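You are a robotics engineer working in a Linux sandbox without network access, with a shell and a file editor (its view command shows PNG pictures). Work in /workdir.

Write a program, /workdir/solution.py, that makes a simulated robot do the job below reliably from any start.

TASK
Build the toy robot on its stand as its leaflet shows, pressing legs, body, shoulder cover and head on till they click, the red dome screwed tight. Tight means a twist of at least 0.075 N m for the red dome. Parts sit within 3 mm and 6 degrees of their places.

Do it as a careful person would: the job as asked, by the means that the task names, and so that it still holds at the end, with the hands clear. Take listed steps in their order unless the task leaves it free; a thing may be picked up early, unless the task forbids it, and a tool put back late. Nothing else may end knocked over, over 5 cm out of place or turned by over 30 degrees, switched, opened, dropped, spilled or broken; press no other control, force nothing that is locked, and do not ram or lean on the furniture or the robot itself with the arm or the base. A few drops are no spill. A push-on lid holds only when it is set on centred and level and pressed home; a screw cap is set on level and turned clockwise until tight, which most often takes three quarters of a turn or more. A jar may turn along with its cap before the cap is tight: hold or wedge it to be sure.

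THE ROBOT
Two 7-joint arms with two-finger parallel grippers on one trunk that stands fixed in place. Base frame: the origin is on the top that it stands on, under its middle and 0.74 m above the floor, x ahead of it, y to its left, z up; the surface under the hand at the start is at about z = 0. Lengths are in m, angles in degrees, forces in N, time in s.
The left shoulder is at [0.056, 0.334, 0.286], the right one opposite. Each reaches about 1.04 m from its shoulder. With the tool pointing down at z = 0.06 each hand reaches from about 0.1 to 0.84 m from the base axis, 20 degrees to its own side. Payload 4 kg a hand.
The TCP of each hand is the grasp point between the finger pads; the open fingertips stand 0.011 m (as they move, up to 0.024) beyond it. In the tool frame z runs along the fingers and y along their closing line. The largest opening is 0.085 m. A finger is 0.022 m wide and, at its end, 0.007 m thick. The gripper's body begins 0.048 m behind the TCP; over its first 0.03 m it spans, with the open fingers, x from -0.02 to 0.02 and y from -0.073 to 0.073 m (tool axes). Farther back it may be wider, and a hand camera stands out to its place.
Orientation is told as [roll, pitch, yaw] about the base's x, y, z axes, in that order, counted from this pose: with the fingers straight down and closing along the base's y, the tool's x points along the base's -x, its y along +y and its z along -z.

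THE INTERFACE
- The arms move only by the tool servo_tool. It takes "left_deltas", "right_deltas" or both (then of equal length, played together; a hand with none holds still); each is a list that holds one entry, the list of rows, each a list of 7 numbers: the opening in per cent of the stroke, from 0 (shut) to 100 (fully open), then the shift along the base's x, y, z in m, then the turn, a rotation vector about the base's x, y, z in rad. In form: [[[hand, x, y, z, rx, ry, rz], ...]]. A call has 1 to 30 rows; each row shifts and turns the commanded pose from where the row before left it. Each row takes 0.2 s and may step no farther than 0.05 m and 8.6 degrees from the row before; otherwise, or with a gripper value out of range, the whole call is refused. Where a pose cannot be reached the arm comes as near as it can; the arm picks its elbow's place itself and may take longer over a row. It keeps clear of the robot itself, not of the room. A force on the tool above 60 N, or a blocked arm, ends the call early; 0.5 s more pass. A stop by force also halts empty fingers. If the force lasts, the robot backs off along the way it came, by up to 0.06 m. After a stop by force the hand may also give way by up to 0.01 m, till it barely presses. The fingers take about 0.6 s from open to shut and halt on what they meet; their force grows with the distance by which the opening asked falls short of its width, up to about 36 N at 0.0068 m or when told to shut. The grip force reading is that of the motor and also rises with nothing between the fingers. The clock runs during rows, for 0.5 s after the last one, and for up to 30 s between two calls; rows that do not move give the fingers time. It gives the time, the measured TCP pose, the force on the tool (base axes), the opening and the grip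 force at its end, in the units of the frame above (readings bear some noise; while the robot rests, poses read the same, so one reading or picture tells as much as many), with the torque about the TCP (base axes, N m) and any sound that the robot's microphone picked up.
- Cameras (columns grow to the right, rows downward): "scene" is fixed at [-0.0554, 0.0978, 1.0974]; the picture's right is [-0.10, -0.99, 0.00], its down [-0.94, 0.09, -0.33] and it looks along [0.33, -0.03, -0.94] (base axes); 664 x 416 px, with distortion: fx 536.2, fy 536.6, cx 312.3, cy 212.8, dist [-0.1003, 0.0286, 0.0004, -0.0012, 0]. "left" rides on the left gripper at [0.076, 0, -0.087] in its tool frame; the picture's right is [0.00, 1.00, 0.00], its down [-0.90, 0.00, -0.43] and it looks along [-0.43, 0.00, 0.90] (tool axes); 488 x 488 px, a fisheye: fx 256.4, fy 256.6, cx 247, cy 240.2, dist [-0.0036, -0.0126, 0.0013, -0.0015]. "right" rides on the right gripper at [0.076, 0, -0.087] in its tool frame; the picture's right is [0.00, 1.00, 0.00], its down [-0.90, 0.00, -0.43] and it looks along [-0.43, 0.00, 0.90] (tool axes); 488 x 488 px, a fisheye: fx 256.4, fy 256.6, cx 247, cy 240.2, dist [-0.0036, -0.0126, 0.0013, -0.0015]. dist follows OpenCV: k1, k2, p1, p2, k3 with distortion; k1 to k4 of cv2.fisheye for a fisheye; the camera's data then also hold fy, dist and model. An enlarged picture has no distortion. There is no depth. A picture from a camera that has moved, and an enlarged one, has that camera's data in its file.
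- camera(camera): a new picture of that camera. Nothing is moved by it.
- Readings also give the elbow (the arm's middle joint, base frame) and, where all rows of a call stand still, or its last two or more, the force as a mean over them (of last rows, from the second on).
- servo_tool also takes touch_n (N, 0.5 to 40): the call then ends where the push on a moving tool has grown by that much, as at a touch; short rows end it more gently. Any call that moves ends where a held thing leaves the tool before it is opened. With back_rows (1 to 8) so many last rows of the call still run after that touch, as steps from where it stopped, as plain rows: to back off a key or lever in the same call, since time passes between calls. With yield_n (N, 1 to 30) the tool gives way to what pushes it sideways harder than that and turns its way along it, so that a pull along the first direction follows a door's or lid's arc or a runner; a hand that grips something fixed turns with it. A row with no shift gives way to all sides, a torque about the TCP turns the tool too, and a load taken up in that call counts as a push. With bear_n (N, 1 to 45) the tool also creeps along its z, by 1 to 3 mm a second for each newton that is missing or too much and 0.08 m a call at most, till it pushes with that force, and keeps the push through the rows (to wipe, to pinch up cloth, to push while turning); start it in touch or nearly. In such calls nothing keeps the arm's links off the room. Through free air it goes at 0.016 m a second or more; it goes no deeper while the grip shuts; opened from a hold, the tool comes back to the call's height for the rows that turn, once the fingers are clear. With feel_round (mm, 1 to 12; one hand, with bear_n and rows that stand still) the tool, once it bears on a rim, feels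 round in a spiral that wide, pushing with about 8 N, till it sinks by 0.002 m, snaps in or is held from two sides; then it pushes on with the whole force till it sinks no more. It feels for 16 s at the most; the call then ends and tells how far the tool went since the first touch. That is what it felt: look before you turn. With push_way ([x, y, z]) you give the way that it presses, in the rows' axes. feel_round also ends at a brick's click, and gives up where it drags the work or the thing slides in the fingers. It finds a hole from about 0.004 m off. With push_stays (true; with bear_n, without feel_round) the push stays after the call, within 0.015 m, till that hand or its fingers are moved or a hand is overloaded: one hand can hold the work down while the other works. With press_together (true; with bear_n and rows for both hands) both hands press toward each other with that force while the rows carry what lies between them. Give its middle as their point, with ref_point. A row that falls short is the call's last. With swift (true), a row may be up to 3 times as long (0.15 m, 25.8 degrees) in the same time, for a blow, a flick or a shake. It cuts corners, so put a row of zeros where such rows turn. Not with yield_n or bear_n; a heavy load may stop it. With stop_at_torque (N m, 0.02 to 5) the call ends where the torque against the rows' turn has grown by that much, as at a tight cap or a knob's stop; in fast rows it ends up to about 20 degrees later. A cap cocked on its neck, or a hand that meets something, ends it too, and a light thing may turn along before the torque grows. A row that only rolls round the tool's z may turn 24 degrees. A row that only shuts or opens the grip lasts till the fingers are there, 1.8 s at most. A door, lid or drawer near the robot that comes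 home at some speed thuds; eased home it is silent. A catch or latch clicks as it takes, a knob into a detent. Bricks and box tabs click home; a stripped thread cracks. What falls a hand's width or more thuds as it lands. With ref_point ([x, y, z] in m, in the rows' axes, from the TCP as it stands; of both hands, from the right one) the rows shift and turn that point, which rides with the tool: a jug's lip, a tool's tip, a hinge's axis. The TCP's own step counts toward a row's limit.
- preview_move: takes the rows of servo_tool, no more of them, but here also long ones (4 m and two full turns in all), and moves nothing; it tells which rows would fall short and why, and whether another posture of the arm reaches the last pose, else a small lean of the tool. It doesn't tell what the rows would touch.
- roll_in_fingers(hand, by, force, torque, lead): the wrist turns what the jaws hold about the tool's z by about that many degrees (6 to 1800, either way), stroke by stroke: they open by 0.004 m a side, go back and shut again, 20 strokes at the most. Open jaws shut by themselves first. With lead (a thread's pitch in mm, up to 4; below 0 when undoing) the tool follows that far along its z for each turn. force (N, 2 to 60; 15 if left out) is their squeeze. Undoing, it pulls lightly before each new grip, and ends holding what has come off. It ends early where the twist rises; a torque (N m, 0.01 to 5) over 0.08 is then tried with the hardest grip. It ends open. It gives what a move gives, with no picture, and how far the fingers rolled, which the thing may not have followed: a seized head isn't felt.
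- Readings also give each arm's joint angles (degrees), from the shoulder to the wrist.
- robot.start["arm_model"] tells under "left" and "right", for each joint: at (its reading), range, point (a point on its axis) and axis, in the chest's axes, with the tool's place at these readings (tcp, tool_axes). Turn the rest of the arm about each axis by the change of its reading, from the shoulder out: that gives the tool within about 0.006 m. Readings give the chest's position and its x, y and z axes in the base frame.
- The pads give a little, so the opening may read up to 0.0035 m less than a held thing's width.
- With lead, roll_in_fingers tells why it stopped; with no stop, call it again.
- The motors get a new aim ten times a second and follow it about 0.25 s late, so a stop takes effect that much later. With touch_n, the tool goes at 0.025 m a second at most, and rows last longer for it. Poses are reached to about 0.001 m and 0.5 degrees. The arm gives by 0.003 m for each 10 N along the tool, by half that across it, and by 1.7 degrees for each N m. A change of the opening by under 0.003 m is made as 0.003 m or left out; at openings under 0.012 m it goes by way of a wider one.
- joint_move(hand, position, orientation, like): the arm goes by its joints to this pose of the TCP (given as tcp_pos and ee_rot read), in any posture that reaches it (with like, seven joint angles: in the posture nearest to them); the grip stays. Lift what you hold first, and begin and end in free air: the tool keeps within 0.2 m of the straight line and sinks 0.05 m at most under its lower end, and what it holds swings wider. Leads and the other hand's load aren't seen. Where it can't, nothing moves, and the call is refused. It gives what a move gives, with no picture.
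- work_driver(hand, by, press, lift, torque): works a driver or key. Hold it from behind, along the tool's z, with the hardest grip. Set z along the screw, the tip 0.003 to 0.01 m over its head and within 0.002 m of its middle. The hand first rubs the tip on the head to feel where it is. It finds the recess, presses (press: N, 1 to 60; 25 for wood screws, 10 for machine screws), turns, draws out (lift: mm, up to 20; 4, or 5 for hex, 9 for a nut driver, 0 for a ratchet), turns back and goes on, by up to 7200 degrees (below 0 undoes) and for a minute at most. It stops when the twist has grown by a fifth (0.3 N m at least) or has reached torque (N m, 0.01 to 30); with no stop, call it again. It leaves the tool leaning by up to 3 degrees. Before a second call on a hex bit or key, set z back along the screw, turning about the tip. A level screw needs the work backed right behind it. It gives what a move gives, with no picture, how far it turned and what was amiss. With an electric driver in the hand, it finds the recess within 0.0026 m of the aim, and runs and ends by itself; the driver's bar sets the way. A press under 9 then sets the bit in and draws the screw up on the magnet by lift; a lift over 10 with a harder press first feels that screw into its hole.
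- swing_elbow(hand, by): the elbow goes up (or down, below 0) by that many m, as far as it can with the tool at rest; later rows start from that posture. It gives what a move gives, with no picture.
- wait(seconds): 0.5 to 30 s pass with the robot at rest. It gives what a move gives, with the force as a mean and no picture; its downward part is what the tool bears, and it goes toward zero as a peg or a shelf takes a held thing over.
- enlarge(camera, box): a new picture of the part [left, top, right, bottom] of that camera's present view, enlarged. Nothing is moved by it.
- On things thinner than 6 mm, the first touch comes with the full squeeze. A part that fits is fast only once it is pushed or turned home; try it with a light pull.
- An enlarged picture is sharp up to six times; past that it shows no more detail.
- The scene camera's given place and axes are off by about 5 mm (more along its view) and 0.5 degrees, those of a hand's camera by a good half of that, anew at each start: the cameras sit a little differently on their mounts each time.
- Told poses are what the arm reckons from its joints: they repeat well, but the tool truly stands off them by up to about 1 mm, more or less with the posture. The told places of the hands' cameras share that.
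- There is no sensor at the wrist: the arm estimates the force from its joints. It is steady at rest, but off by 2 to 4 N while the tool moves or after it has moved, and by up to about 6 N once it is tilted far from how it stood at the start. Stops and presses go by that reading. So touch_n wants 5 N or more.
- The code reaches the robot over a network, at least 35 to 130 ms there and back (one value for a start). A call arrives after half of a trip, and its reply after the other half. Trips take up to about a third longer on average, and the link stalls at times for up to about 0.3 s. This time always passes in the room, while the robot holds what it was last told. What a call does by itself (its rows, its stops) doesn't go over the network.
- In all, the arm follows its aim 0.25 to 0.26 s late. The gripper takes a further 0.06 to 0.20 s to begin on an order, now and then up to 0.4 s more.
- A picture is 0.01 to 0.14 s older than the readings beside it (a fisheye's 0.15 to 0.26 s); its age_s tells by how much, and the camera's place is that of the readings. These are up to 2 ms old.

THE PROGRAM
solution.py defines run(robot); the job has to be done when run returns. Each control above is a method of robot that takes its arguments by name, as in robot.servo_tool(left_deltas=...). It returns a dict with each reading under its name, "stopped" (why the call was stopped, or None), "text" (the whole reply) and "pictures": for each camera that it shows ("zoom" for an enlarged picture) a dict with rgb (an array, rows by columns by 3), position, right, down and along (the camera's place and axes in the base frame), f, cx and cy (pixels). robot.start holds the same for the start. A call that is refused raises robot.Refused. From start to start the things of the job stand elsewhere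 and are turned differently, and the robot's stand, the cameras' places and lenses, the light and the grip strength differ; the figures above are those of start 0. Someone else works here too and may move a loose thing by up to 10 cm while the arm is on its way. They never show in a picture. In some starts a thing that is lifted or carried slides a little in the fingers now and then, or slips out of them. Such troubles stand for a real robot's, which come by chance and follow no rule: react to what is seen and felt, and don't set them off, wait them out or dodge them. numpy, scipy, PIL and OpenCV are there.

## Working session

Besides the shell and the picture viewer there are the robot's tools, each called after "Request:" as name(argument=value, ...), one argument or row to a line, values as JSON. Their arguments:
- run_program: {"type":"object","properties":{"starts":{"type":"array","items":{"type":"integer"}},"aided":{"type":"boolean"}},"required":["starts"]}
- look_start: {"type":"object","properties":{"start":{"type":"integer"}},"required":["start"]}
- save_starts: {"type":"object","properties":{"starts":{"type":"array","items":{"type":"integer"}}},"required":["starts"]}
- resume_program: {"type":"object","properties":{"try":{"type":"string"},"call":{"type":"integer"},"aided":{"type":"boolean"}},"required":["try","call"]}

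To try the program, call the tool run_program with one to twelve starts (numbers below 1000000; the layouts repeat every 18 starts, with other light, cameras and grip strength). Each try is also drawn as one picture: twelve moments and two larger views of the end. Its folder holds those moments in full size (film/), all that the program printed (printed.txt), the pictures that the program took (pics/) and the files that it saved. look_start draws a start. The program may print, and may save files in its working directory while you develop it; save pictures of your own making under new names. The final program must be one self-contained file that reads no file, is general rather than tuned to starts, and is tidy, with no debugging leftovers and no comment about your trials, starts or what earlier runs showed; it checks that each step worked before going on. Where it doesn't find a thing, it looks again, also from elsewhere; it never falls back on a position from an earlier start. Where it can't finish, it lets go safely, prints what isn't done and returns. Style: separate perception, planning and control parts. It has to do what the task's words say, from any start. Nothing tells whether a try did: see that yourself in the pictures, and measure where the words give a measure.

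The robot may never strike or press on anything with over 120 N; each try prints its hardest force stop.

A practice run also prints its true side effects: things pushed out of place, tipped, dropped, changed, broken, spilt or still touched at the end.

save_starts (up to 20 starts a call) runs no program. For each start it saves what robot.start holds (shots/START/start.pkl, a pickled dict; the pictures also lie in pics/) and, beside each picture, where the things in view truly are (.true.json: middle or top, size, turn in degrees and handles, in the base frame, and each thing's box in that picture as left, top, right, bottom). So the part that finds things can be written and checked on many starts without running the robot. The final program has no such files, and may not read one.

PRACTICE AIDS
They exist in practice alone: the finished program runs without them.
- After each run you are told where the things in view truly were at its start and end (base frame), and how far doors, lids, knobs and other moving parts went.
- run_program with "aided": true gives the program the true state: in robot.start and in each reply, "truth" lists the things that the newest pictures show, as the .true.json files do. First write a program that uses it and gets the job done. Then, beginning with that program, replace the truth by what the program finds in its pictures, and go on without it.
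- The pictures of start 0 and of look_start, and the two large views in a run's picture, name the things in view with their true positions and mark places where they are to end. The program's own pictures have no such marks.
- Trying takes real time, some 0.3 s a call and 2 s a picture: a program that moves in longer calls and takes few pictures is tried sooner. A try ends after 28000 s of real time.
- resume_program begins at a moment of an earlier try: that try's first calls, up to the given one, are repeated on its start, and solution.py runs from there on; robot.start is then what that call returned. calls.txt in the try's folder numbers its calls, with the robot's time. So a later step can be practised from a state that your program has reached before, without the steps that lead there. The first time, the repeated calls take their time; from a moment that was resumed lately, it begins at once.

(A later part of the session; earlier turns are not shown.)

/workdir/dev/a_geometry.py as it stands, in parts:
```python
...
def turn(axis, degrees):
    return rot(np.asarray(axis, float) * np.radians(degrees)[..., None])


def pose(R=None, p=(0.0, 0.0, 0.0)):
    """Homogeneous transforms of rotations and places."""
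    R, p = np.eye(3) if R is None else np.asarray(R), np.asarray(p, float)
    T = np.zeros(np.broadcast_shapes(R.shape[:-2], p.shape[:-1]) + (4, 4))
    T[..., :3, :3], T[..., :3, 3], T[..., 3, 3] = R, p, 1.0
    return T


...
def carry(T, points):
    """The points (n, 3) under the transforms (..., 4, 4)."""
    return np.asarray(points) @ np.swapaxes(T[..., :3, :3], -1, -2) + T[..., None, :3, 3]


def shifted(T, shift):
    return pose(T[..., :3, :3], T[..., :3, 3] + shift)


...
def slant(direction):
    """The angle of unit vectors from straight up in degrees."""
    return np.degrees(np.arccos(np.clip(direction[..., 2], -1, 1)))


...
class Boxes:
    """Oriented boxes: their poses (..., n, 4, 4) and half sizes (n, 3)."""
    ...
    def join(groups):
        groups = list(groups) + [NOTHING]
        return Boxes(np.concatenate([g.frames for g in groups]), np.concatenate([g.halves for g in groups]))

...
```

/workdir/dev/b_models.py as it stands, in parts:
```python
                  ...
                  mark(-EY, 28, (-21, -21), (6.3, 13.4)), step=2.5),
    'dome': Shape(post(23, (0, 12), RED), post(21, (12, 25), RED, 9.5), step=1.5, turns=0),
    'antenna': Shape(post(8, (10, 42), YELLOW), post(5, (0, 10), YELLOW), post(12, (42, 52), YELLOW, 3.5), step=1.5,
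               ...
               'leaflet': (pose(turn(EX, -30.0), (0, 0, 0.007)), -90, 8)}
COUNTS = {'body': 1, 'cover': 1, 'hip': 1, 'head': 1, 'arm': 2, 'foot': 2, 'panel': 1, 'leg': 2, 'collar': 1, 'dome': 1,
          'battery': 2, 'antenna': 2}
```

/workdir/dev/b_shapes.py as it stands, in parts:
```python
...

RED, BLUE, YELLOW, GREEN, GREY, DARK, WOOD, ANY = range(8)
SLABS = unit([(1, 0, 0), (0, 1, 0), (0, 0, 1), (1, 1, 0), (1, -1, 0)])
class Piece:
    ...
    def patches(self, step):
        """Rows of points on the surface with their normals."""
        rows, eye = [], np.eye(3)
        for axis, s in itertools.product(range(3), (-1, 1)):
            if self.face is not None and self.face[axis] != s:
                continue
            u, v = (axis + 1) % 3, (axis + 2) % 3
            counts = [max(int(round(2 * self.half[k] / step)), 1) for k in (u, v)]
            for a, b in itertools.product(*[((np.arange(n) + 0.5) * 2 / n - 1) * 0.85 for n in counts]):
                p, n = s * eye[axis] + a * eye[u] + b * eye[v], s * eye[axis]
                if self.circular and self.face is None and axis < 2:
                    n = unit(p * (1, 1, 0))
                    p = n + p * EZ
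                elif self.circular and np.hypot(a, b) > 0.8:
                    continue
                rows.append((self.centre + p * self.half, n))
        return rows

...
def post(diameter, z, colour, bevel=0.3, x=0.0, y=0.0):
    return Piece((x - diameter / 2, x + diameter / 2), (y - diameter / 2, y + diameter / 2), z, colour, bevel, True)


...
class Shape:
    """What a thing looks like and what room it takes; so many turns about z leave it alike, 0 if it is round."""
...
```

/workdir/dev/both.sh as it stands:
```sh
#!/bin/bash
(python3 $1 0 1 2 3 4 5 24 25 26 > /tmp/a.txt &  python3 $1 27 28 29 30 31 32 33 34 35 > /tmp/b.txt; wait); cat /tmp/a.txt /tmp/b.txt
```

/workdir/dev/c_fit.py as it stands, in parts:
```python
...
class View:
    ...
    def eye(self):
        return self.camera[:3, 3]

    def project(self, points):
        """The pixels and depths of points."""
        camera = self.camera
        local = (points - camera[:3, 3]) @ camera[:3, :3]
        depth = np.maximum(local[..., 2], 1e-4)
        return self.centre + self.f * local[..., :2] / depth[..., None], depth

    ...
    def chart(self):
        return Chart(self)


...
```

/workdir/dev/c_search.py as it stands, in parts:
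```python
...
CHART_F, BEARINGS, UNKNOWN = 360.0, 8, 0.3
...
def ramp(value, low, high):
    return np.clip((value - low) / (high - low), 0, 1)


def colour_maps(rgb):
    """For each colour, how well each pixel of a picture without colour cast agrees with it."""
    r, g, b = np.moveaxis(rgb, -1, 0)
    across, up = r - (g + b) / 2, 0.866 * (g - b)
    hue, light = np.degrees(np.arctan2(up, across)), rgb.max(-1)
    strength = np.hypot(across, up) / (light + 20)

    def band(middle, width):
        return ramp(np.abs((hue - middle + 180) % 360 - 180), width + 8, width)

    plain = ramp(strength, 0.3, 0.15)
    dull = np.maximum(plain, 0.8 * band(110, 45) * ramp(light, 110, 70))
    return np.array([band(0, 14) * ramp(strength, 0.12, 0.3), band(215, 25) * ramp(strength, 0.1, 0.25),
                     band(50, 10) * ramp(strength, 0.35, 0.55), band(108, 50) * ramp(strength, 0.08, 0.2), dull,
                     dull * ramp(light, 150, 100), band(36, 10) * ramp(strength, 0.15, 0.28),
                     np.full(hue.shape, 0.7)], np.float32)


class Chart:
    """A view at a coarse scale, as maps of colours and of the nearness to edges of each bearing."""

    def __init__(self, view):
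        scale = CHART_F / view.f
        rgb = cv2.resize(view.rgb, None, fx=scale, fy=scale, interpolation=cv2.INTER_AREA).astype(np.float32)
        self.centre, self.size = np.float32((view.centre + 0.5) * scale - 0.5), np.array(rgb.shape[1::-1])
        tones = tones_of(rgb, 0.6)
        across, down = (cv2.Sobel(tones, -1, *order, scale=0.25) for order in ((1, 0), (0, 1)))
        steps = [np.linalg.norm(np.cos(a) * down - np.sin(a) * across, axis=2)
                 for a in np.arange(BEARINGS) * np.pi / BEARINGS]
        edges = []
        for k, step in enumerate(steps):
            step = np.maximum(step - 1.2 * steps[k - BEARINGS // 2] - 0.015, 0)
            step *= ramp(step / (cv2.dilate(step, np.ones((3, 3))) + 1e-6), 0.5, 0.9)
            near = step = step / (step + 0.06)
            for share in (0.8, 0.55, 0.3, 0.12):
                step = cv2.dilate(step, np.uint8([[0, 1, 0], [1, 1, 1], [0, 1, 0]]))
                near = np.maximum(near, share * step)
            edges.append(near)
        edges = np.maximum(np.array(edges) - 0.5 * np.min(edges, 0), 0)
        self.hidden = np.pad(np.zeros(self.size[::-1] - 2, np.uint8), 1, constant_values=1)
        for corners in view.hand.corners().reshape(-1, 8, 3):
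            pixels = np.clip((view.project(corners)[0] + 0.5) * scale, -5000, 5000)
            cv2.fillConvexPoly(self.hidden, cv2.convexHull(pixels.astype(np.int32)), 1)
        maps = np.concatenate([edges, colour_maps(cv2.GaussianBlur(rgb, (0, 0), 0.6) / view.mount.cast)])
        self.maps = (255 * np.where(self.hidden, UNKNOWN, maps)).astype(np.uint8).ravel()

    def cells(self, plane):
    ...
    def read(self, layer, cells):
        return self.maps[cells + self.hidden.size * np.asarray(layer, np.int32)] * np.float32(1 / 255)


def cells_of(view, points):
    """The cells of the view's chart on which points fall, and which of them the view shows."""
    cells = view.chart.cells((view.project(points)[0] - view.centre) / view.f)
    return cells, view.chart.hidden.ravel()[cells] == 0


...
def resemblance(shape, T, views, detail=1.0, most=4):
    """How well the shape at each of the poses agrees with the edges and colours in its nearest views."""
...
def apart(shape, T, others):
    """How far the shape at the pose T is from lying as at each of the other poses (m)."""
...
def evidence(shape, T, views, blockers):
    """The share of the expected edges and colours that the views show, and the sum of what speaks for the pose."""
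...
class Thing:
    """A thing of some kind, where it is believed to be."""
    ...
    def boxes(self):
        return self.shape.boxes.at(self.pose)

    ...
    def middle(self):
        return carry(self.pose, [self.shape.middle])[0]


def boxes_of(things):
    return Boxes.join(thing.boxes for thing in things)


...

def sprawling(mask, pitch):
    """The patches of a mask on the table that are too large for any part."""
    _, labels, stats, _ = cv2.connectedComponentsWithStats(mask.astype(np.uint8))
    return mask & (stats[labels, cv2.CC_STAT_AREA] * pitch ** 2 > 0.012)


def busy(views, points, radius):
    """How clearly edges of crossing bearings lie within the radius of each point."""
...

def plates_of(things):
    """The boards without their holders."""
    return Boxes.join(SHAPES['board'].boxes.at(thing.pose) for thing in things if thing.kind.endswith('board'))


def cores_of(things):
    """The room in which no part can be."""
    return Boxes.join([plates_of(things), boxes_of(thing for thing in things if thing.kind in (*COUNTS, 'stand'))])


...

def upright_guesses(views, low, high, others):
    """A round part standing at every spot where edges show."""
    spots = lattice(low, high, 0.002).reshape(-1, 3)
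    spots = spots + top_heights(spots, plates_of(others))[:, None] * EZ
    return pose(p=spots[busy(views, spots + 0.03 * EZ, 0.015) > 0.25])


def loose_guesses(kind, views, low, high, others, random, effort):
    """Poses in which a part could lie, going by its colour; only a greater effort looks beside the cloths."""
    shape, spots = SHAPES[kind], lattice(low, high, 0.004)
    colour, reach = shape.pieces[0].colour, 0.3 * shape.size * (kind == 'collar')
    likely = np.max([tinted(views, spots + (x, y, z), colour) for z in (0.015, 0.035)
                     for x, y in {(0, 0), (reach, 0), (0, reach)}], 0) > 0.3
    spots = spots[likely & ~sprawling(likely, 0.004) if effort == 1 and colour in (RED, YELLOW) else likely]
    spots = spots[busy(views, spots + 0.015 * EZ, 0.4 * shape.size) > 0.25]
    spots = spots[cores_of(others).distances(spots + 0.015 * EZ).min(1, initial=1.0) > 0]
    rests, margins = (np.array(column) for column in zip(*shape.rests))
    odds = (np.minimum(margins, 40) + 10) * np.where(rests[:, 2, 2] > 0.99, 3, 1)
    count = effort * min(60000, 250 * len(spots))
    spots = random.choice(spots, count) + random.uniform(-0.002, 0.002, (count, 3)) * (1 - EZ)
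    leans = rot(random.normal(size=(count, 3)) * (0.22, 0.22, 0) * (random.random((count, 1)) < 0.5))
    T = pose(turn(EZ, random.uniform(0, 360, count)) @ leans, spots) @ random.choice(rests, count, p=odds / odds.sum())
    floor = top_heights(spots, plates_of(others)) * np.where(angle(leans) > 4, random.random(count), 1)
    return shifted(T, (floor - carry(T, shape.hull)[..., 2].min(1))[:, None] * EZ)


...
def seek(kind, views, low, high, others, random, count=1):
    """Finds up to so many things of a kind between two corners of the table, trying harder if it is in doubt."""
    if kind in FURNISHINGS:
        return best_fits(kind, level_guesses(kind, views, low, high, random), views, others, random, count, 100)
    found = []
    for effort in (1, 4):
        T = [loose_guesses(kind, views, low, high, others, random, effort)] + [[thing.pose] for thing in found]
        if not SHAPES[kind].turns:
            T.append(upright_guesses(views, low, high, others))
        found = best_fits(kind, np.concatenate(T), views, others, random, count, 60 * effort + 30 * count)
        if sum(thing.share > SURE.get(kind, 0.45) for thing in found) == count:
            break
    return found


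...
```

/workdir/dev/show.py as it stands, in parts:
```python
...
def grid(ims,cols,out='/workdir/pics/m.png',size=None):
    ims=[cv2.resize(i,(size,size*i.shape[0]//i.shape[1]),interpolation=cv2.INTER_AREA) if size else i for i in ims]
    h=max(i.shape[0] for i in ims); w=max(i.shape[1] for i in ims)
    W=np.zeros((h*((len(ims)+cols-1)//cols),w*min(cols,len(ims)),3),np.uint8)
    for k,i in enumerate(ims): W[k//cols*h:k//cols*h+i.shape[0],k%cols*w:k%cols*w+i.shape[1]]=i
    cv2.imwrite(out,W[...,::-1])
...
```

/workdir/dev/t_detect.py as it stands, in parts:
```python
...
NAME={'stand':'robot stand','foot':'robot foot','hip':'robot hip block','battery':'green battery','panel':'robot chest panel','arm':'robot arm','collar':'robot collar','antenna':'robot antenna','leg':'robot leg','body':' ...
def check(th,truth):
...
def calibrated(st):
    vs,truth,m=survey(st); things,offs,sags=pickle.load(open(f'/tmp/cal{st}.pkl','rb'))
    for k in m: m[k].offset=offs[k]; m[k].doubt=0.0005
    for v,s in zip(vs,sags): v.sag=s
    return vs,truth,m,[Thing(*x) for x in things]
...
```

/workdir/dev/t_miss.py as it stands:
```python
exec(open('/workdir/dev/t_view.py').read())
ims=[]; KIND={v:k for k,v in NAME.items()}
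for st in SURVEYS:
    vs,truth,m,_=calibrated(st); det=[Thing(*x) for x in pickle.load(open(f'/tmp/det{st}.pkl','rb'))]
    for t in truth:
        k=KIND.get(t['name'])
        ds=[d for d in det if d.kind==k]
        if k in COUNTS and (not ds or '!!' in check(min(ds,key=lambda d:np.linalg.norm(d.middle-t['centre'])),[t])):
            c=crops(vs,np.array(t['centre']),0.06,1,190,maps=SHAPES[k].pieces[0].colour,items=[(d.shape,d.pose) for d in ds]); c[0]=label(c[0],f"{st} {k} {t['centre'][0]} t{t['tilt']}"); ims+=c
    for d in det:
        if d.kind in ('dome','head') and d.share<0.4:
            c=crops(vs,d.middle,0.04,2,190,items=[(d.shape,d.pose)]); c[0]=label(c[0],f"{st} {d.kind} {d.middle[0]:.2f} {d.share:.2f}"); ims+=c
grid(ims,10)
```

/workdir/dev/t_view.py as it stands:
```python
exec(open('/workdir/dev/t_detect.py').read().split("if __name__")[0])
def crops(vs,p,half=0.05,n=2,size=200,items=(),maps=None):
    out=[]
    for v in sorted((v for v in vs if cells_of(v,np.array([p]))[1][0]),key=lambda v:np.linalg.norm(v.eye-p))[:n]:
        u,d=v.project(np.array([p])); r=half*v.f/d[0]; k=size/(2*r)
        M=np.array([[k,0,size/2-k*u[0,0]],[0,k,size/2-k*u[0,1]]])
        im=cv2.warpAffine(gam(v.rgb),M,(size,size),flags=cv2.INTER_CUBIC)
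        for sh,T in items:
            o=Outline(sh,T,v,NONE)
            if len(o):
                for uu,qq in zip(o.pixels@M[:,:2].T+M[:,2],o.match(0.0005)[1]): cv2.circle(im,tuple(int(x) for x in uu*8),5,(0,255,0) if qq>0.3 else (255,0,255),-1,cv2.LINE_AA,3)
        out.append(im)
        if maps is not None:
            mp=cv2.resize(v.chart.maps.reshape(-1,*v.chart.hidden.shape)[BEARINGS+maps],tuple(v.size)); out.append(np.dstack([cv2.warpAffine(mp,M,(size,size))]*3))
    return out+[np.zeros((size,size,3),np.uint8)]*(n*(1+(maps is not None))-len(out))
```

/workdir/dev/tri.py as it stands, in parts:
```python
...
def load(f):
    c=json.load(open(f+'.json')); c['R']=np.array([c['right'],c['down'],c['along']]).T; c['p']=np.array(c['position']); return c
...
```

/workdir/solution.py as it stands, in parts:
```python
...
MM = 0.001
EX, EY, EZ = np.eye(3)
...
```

View /workdir/pics/m.png

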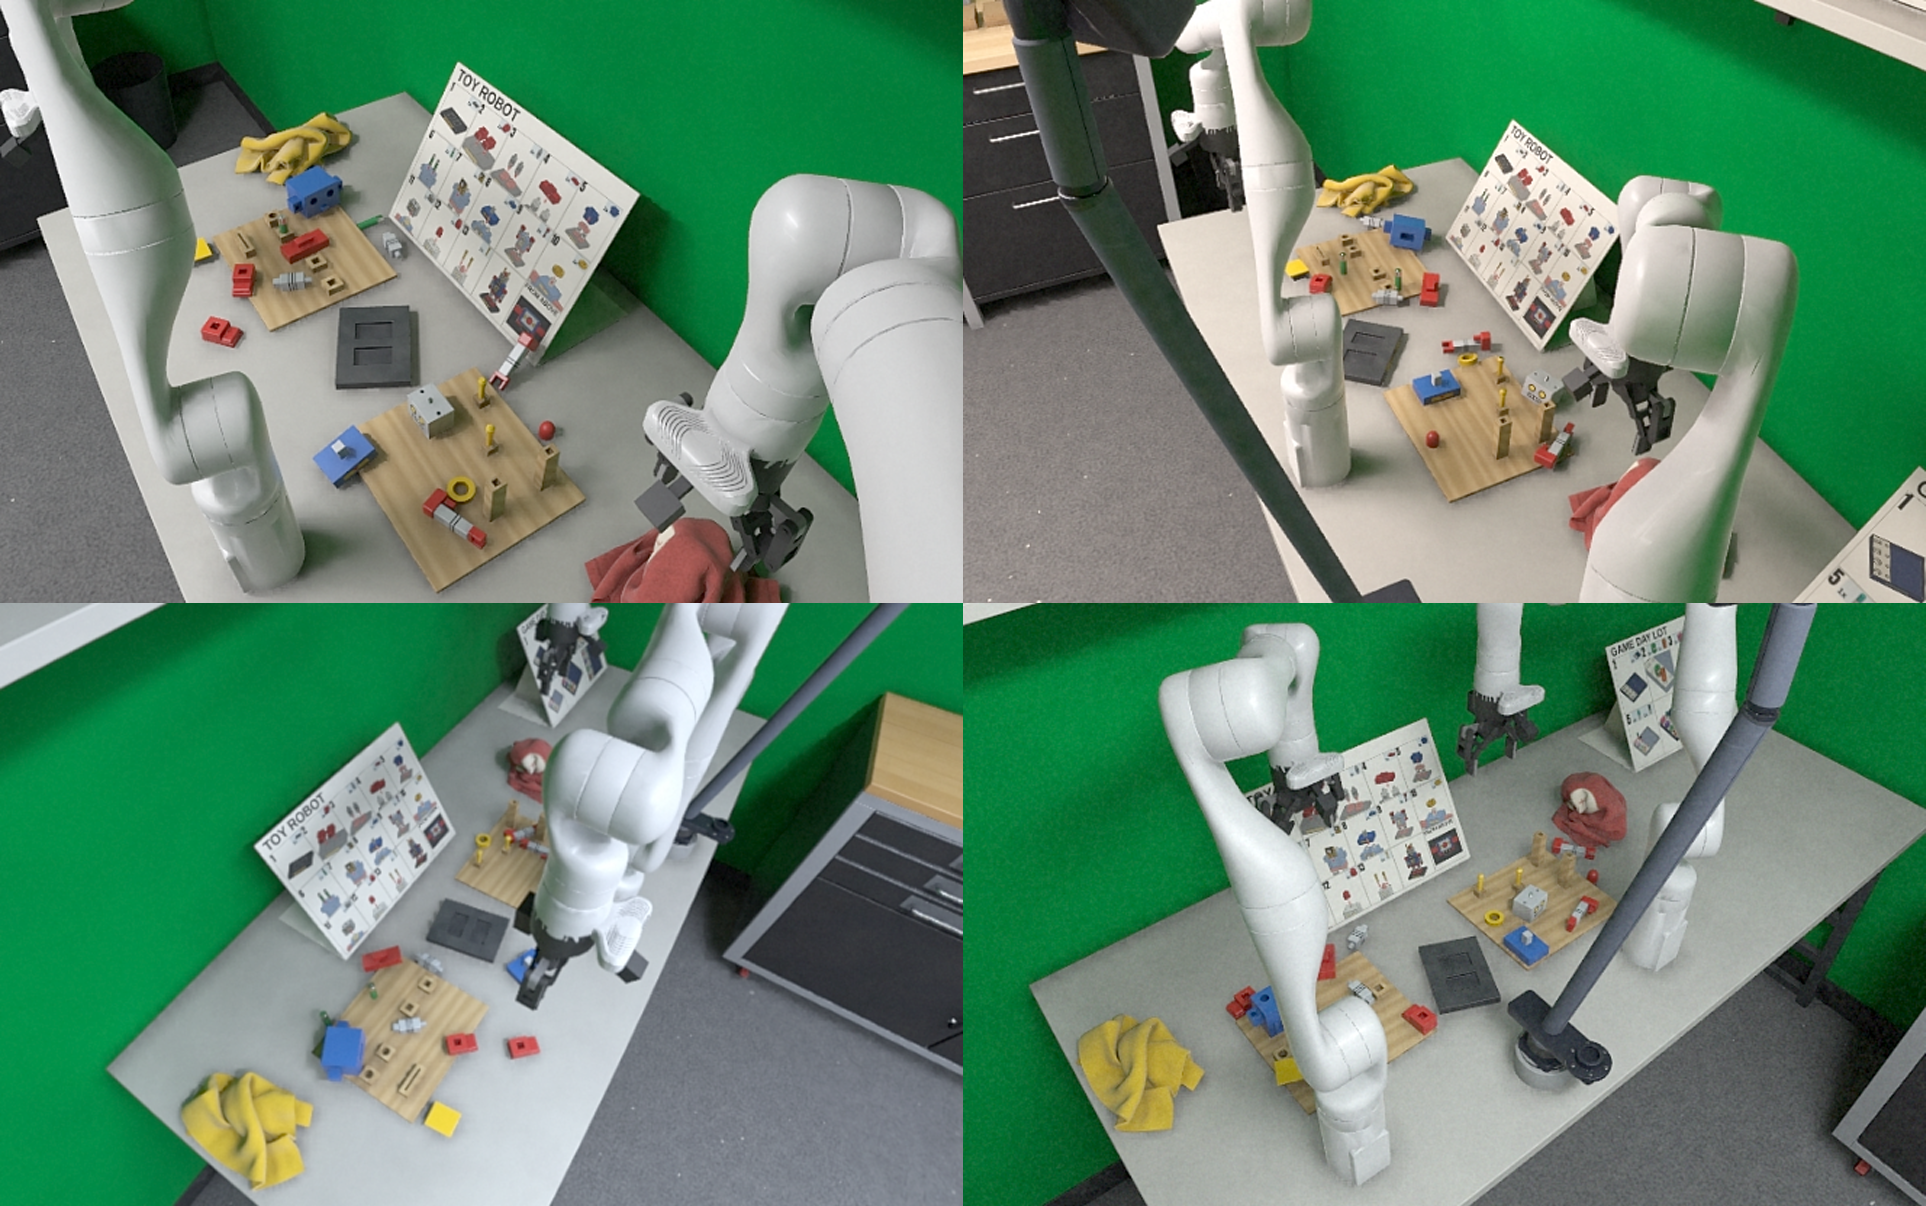

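```bash
cd /workdir/dev; cat > /tmp/v4.py <<'E'
exec(open('/workdir/dev/t_view.py').read())
rnd=np.random.default_rng(0)
for st,kind,p in ((4,'panel',None),(29,'panel',None),(5,'dome',(0.24,0.24,0.02)),(0,'arm',(0.33,-0.204,0.02)),(2,'leg',(0.461,0,0)),(25,'leg',(0.293,0,0))):
    vs,truth,m,things=calibrated(st); sh=SHAPES[kind]
    if p is None or not p[2]: p=[t['centre'] for t in truth if t['name']==NAME[kind] and (p is None or t['centre'][0]==p[0])][0]
    p=np.array(p); r=np.array([.06,.06,0])
    f=seek(kind,vs,p-r,p+r,things,rnd)
    if not f: print(st,kind,'none'); continue
    T=f[0].pose; print(st,kind,check(f[0],truth),f[0].middle,[resemblance(sh,T[None],vs,*a) for a in ((0.3,1),(1.,4))])
    y=[x.middle[1] for x in things]; lo,hi=(0.02,min(y)-.24),(0.53,max(y)+.24)
    G=loose_guesses(kind,vs,lo,hi,things,rnd,1); c=carry(G,[sh.middle])[:,0]
    d=apart(sh,T,G); r1=resemblance(sh,G,vs,0.3,1); r2=resemblance(sh,G,vs,1.,4); k=np.argsort(d)[:5]
    print('   n',len(G),'near',(np.linalg.norm(c-f[0].middle,axis=1)<0.02).sum(),'closest',d[k]*1000,r1[k],r2[k],'thr',np.sort(r1)[-min(4500,len(G))],np.sort(r2)[[-1,-100,-1000]])
E
python3 /tmp/v4.py
```

```text
4 panel pan:44 [0.17 0.46 0.01] [array([0.65]), array([0.46])]
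   n 60000 near 5201 closest [3.16 5.63 5.66 7.37 8.95] [0.56 0.38 0.41 0.35 0.26] [0.4  0.3  0.31 0.27 0.2 ] thr 0.14014907081921896 [0.4  0.21 0.16]
29 panel pan:15!!(d32 t63 y179) [0.19 0.89 0.02] [array([0.27]), array([0.24])]
   n 60000 near 2611 closest [12.16 12.34 12.51 13.17 13.89] [0.12 0.16 0.13 0.11 0.17] [0.16 0.15 0.11 0.09 0.17] thr 0.16460268100102743 [0.35 0.25 0.2 ]
5 dome none
0 arm arm:34!!(d15 t-0 y179) [ 0.33 -0.22  0.02] [array([0.33]), array([0.38])]
   n 60000 near 131 closest [16.17 20.63 26.38 27.09 29.67] [0.11 0.14 0.13 0.11 0.12] [0.09 0.13 0.09 0.08 0.1 ] thr 0.11835124989350637 [0.28 0.2  0.2 ]
2 leg leg:43 [0.46 0.86 0.01] [array([0.43]), array([0.4])]
   n 60000 near 97 closest [ 7.74 12.15 14.33 14.62 16.06] [0.29 0.26 0.29 0.15 0.2 ] [0.22 0.25 0.19 0.18 0.19] thr 0.1603139877319336 [0.33 0.23 0.2 ]
25 leg leg:73 [0.29 0.6  0.02] [array([0.48]), array([0.63])]
   n 60000 near 287 closest [15.34 17.07 20.68 21.25 21.35] [0.31 0.15 0.18 0.23 0.2 ] [0.3  0.19 0.19 0.23 0.22] thr 0.177259091536204 [0.42 0.25 0.2 ]
```

```bash
cd /workdir/dev; cat > /tmp/v5.py <<'E'
exec(open('/workdir/dev/t_view.py').read())
ims=[]
for st in (29,34,3):
    vs,truth,m,things=calibrated(st); sh=SHAPES['panel']
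    t=[t for t in truth if t['name']==NAME['panel']][0]; p=np.array(t['centre'])
    T=pose(turn(EZ,t['yaw'])@turn(EX,90.)); T=shifted(T,p-carry(T,[sh.middle])[0])
    print(st,resemblance(sh,T[None],vs,1.,4),evidence(sh,T,vs,NONE),[round(float(evidence(sh,T,[v],NONE)[0]),2) for v in vs])
    ims+=crops(vs,p,0.05,4,200,items=[(sh,T)],maps=YELLOW)
grid(ims,8)
E
python3 /tmp/v5.py
```

```text
29 [0.37] (np.float64(0.23547812463881285), np.float64(-0.42719743359641354)) [0.0, 0.0, 0.0, 0.0, 0.0, 0.0, 0.4, 0.07, 0.0, 0.0, 0.0, 0.0, 0.0, 0.21, 0.09]
34 [0.34] (np.float64(0.29616095810731086), np.float64(-0.4040164600273266)) [0.0, 0.0, 0.0, 0.0, 0.0, 0.0, 0.27, 0.43, 0.0, 0.0, 0.0, 0.0, 0.44, 0.16, 0.17]
3 [0.39] (np.float64(0.2649732902550553), np.float64(-0.3290198758691279)) [0.0, 0.0, 0.0, 0.0, 0.0, 0.0, 0.41, 0.21, 0.0, 0.0, 0.0, 0.0, 0.0, 0.19, 0.12]
```

View /workdir/pics/m.png

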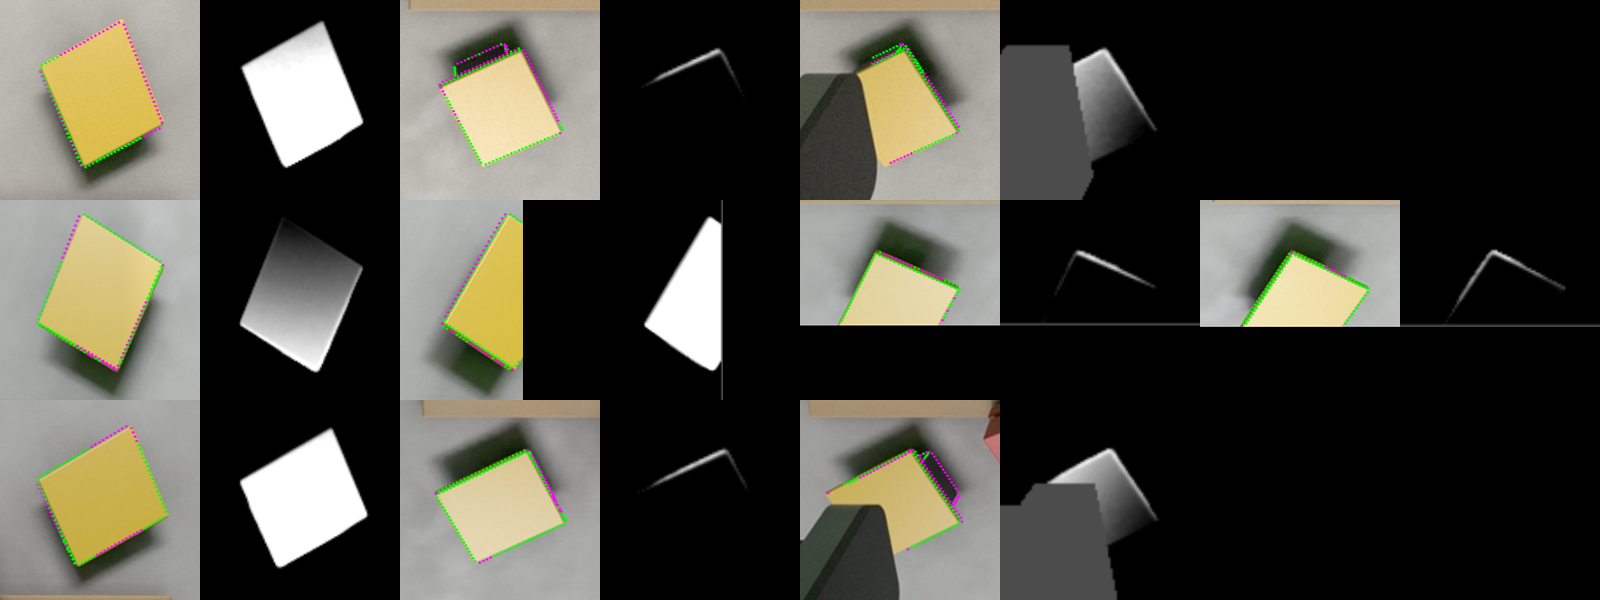

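```bash
cd /workdir/dev; python3 - <<'E'
s=open('b_shapes.py').read()
s=s.replace("RED, BLUE, YELLOW, GREEN, GREY, DARK, WOOD, ANY = range(8)","RED, BLUE, YELLOW, GREEN, GREY, DARK, WOOD, ANY, CLOTH = range(9)")
open('b_shapes.py','w').write(s)
s=open('c_search.py').read()
s=s.replace("""    return np.array([band(0, 14) * ramp(strength, 0.12, 0.3), band(215, 25) * ramp(strength, 0.1, 0.25),
                     band(50, 10) * ramp(strength, 0.35, 0.55), band""","""    yellow = np.maximum(band(50, 10) * ramp(strength, 0.35, 0.55),
                        0.7 * band(48, 8) * ramp(strength, 0.12, 0.2) * ramp(light, 160, 200))
    return np.array([band(0, 14) * ramp(strength, 0.12, 0.3), band(215, 25) * ramp(strength, 0.1, 0.25),
                     yellow, band""")
s=s.replace('''class Chart:
''','''def disc(radius):
    return cv2.getStructuringElement(cv2.MORPH_ELLIPSE, (2 * int(radius) + 1,) * 2)


def cloth_map(colours, millimetre):
    """The red and yellow patches that are too broad for any part; a millimetre is so many pixels."""
    found = []
    for colour in (RED, YELLOW):
        mask = cv2.morphologyEx(np.uint8(colours[colour] > 0.72), cv2.MORPH_CLOSE, disc(4 * millimetre))
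        core = np.uint8(cv2.distanceTransform(mask, cv2.DIST_L2, 3) > 28 * millimetre)
        found.append(mask * (cv2.distanceTransform(1 - core, cv2.DIST_L2, 3) < 70 * millimetre))
        labels = cv2.connectedComponents(found[-1])[1]
        found[-1] = np.isin(labels, labels[core > 0])
    return np.any(found, 0)


class Chart:
''')
s=s.replace("""        for corners in view.hand.corners().reshape(-1, 8, 3):
            pixels = np.clip((view.project(corners)[0] + 0.5) * scale, -5000, 5000)
            cv2.fillConvexPoly(self.hidden, cv2.convexHull(pixels.astype(np.int32)), 1)
        maps = np.concatenate([edges, colour_maps(cv2.GaussianBlur(rgb, (0, 0), 0.6) / view.mount.cast)])
        self.maps = (255 * np.where(self.hidden, UNKNOWN, maps)).astype(np.uint8).ravel()
""","""        self.hidden |= self.covered(view, view.hand)
        colours = colour_maps(cv2.GaussianBlur(rgb, (0, 0), 0.6) / view.mount.cast)
        maps = np.concatenate([edges, colours, [cloth_map(colours, MM * CHART_F / view.eye[2])]])
        self.maps = (255 * np.where(self.hidden, UNKNOWN, maps)).astype(np.uint8)

    def covered(self, view, boxes):
        \"\"\"The cells that the boxes cover.\"\"\"
        mask = np.zeros(self.size[::-1], np.uint8)
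        pixels = (view.project(boxes.corners())[0] + 0.5) * CHART_F / view.f
        for corners in np.clip(pixels, -5000, 5000).astype(np.int32).reshape(-1, 8, 2):
            cv2.fillConvexPoly(mask, cv2.convexHull(corners), 1)
        return mask
""")
s=s.replace("return self.maps[cells + self.hidden.size","return self.maps.ravel()[cells + self.hidden.size")
a=s.index("def sprawling"); b=s.index("def plates_of")
s=s[:a]+'''def busy(views, points, radius, known, past_cloths):
    """How clearly edges of crossing bearings, not those of the known boxes, lie within the radius of each point."""
    best = np.zeros(len(points))
    for view in views:
        chart, (cells, shown) = view.chart, cells_of(view, points)
        explained = chart.hidden | chart.covered(view, known) | (chart.maps[BEARINGS + CLOTH] > 127) * past_cloths
        layers = chart.maps[:BEARINGS] * (1 - cv2.dilate(explained.astype(np.uint8), disc(4)))
        window = np.ones((2 * int(radius * CHART_F / view.eye[2]) + 1,) * 2)
        near = np.array([cv2.dilate(cv2.blur(layer, (5, 5)), window) for layer in layers])
        best = np.maximum(best, shown * np.minimum(near, np.roll(near, BEARINGS // 2, 0)).max(0).ravel()[cells] / 255)
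    return best


'''+s[b:]
s=s.replace("def upright_guesses(views, low, high, others):","def upright_guesses(views, low, high, others, effort):").replace("busy(views, spots + 0.03 * EZ, 0.015) > 0.25","busy(views, spots + 0.03 * EZ, 0.015, boxes_of(o for o in others if o.kind in COUNTS), effort == 1) > 0.25").replace("upright_guesses(views, low, high, others))","upright_guesses(views, low, high, others, effort))")
s=s.replace("""    spots = spots[likely & ~sprawling(likely, 0.004) if effort == 1 and colour in (RED, YELLOW) else likely]
    spots = spots[busy(views, spots + 0.015 * EZ, 0.4 * shape.size) > 0.25]
""","""    spots = spots[likely]
    spots = spots[busy(views, spots + 0.015 * EZ, 0.35 * shape.size, solids_of(others), effort == 1) > 0.25]
""")
s=s.replace('''def cores_of(''','''def solids_of(things):
    """All boxes but those of the boards' plates."""
    return Boxes.join(Boxes(thing.boxes.frames[k:], thing.boxes.halves[k:])
                      for thing in things for k in [int(thing.kind.endswith('board'))])


def cores_of(''')
open('c_search.py','w').write(s)
s=open('b_models.py').read()
a=s.index("COUNTS =")
s=s[:a]+"""COUNTS = {'body': 1, 'cover': 1, 'hip': 1, 'foot': 2, 'panel': 1, 'collar': 1, 'antenna': 2, 'head': 1, 'arm': 2,
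          'dome': 1, 'battery': 2, 'leg': 2}
"""
open('b_models.py','w').write(s)
E
./both.sh t_detect.py; python3 t_miss.py
```

```text
0 20s bod:68 cov:58 hip:68 foo:60 foo:59 pan:69 col:40 ant:47 ant:43 hea:47 arm:41 arm:MISS!! dom:44 bat:54 bat:61 leg:68 leg:65
1 24s bod:46!!(d5 t1 y0) cov:50 hip:51 foo:54 foo:43 pan:52 col:45 ant:43 ant:42 hea:60 arm:49 arm:40!!(d6 t3 y-180) dom:22 bat:42!!(d7 t-1 y0) bat:20!!(d133 t86 y0) leg:53 leg:35!!(d75 t64 y0)
2 14s bod:62 cov:65 hip:66 foo:62 foo:57 pan:65!!(d1 t1 y-180) col:71 ant:54 ant:51 hea:60 arm:59 arm:52 dom:45 bat:52 bat:53 leg:69 leg:58
3 15s bod:68 cov:65 hip:64 foo:63 foo:66 pan:59!!(d1 t1 y180) col:52 ant:52 ant:40 hea:61 arm:53 arm:53 dom:41 bat:47 bat:63 leg:68 leg:67
4 16s bod:61 cov:70 hip:63 foo:65 foo:59 pan:52 col:70 ant:60 ant:57 hea:69 arm:58 arm:49 dom:43 bat:48 bat:48 leg:66 leg:65
5 15s bod:69 cov:67 hip:65 foo:64 foo:59 pan:61 col:70 ant:54 ant:50 hea:62 arm:55!!(d2 t1 y-180) arm:54 dom:19 bat:55 bat:52 leg:66 leg:70
24 14s bod:67 cov:69 hip:60 foo:54 foo:57 pan:64!!(d1 t-4 y-180) col:65 ant:57 ant:52 hea:66 arm:60 arm:60 dom:51 bat:47 bat:50 leg:65 leg:66
25 17s bod:73 cov:67 hip:69 foo:66 foo:67 pan:67 col:77 ant:55 ant:58 hea:50 arm:63 arm:63 dom:44 bat:54 bat:60 leg:74 leg:73
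26 15s bod:70 cov:69 hip:64 foo:58 foo:56 pan:56 col:68 ant:54 ant:54 hea:58 arm:61 arm:54 dom:20 bat:60 bat:54 leg:69 leg:68
27 16s bod:69 cov:67 hip:66 foo:63 foo:64 pan:61 col:56 ant:57 ant:52 hea:62 arm:56 arm:56 dom:44 bat:56 bat:49 leg:71 leg:70
28 15s bod:61 cov:65 hip:63 foo:63 foo:63 pan:61 col:64 ant:59 ant:59 hea:67 arm:64 arm:49 dom:43 bat:55 bat:50 leg:63 leg:68
29 15s bod:66 cov:66 hip:66 foo:64 foo:62 pan:57 col:64 ant:57 ant:52 hea:65 arm:63 arm:57 dom:43 bat:56 bat:50 leg:67 leg:65
30 16s bod:73 cov:61 hip:74 foo:66 foo:69 pan:68 col:64 ant:56 ant:57 hea:64 arm:61 arm:54 dom:44 bat:58 bat:65 leg:69 leg:68
31 14s bod:72 cov:67 hip:70 foo:65 foo:65 pan:61 col:61 ant:60 ant:58 hea:56 arm:60 arm:52 dom:47 bat:60 bat:59 leg:72 leg:73
32 14s bod:65 cov:64 hip:66 foo:62 foo:59 pan:63 col:72 ant:55 ant:49 hea:56 arm:55 arm:53 dom:37 bat:54 bat:53 leg:67 leg:71
33 18s bod:73 cov:65 hip:73 foo:68 foo:67 pan:63 col:43 ant:57 ant:56 hea:68 arm:63 arm:58 dom:48 bat:58 bat:57 leg:68 leg:60
34 16s bod:72 cov:71 hip:69 foo:63 foo:60 pan:59 col:52 ant:56 ant:49 hea:60 arm:67 arm:50 dom:40 bat:61 bat:62 leg:70 leg:68
35 14s bod:69 cov:67 hip:70 foo:64 foo:65 pan:58 col:73 ant:58 ant:49 hea:67 arm:57 arm:56 dom:42 bat:56 bat:53 leg:68 leg:64
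```

View /workdir/pics/m.png

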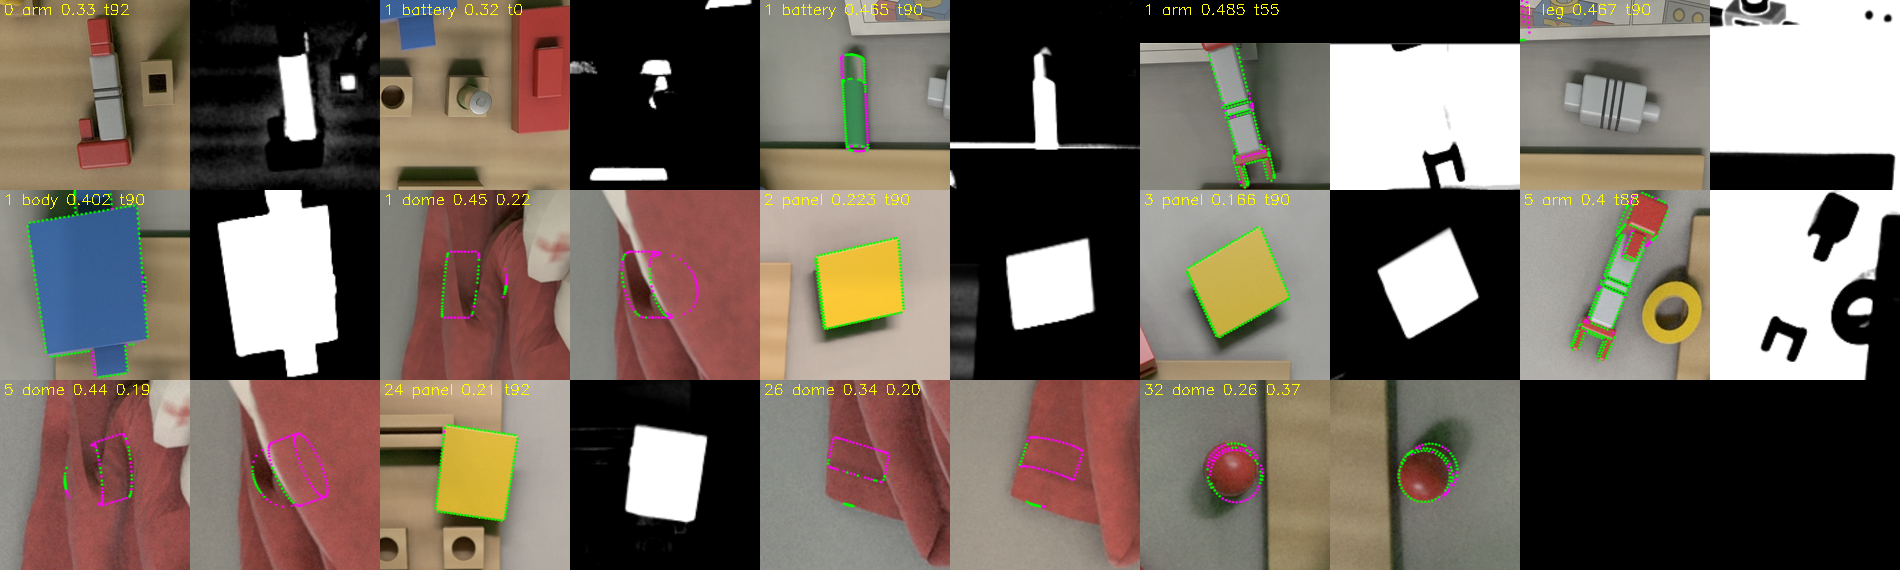

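```bash
cd /workdir/dev; cat > /tmp/v6.py <<'E'
exec(open('/workdir/dev/t_view.py').read())
o=pickle.load(open('/workdir/runs/006_start0/out.pkl','rb'))
print(type(o), list(o.keys()) if isinstance(o,dict) else len(o))
E
python3 /tmp/v6.py
```

```text
<class 'list'> 69
```

```bash
cd /workdir/dev; cat > /tmp/v6.py <<'E'
exec(open('/workdir/dev/t_view.py').read())
o=pickle.load(open('/workdir/runs/006_start0/out.pkl','rb'))
print(o[0].keys()); print([ (i,x.get('name') or x.get('tag')) for i,x in enumerate(o)][::4])
d=[x for x in o if 'dome' in str(x.get('name') or x.get('tag'))]
grid([gam(x['rgb']) for x in d],4)
E
python3 /tmp/v6.py
```

```text
dict_keys(['position', 'right', 'down', 'along', 'f', 'cx', 'cy', 'age_s', 'rgb', 'side', 'tool', 'q', 'width', 'name'])
[(0, 'body'), (4, 'hip'), (8, 'body'), (12, 'hip'), (16, 'body'), (20, 'hip'), (24, 'body'), (28, 'hip'), (32, 'stand'), (36, 'arm1'), (40, 'stand'), (44, 'arm1'), (48, 'wide'), (52, 'cover'), (56, 'collar'), (60, 'foot1'), (64, 'ant'), (68, 'wide')]
```

View /workdir/pics/m.png

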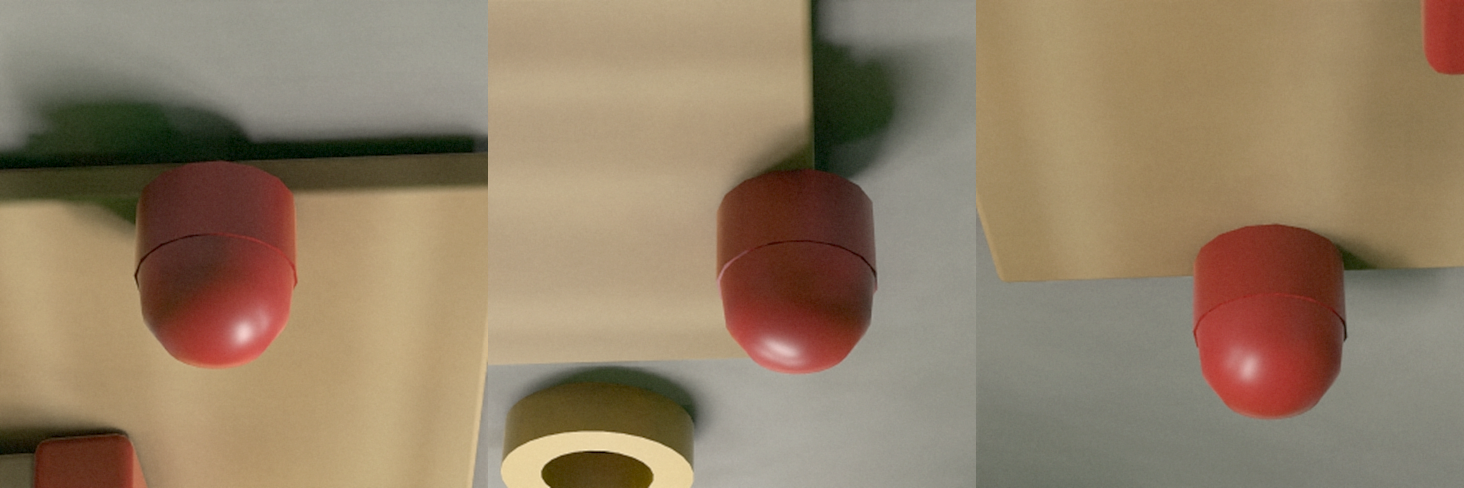

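```bash
cd /workdir/dev; python3 - <<'E'
s=open('b_shapes.py').read()
s=s.replace("rows.append((self.centre + p * self.half, n))","rows.append((self.centre + p * (self.half - self.bevel) + n * self.bevel, n))")
open('b_shapes.py','w').write(s)
s=open('b_models.py').read()
s=s.replace("Shape(post(23, (0, 12), RED), post(21, (12, 25), RED, 9.5), step=1.5, turns=0)","Shape(post(23, (0, 14), RED, 2.0), post(21.5, (2, 25.5), RED, 10.0), step=1.5, turns=0)")
open('b_models.py','w').write(s)
E
cat > /tmp/v7.py <<'E'
exec(open('/workdir/dev/t_view.py').read())
rnd=np.random.default_rng(0); items=[]; ims=[]
for st in (0,1,2,5,26,24,30,32):
    vs,truth,m,things=calibrated(st); things+=[Thing(*x) for x in pickle.load(open(f'/tmp/det{st}.pkl','rb'))[3:] if x[0]!='dome']
    y=[x.middle[1] for x in things[:3]]; lo,hi=(0.02,min(y)-.24),(0.53,max(y)+.24)
    d=seek('dome',vs,lo,hi,things,rnd)[0]; print(st,d.share,d.pose[:3,3]*1000,slant(d.pose[:3,2]),evidence(d.shape,d.pose,vs,NONE))
    ims+=crops(vs,d.middle,0.025,3,250,items=[(d.shape,d.pose)])
grid(ims,6)
E
python3 /tmp/v7.py
```

```text
0 0.5105597146875827 [ 270.47 -290.91    6.49] 6.068332291589657 (np.float64(0.42708597426012684), np.float64(0.021574402391470075))
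1 0.3038665754450186 [460.67 286.41   4.21] 17.52670423043217 (np.float64(0.3010547001762364), np.float64(-0.022532873047335807))
2 0.2328199443269087 [434.74  63.15  23.65] 89.30812528782491 (np.float64(0.2328199443269087), np.float64(-0.020843180187189416))
5 0.2099492709050819 [377.46  94.12  10.71] 87.02348689988274 (np.float64(0.2099492709050819), np.float64(-0.03926442904894439))
26 0.18265109998764295 [339.43  48.07   1.05] 27.681859540845373 (np.float64(0.18265109998764295), np.float64(-0.04788824351915988))
24 0.544975435812369 [ 344.05 -295.01    0.4 ] 3.298195916971404 (np.float64(0.544975435812369), np.float64(0.07510384472924689))
30 0.5224335799324408 [307.63 202.51   9.36] 3.6356846944638535 (np.float64(0.37435226723899595), np.float64(-0.04859699006294148))
32 0.38230115764532496 [ 258.82 -388.88   19.9 ] 171.52163441840344 (np.float64(0.37910152289818155), np.float64(0.018743851404532882))
```

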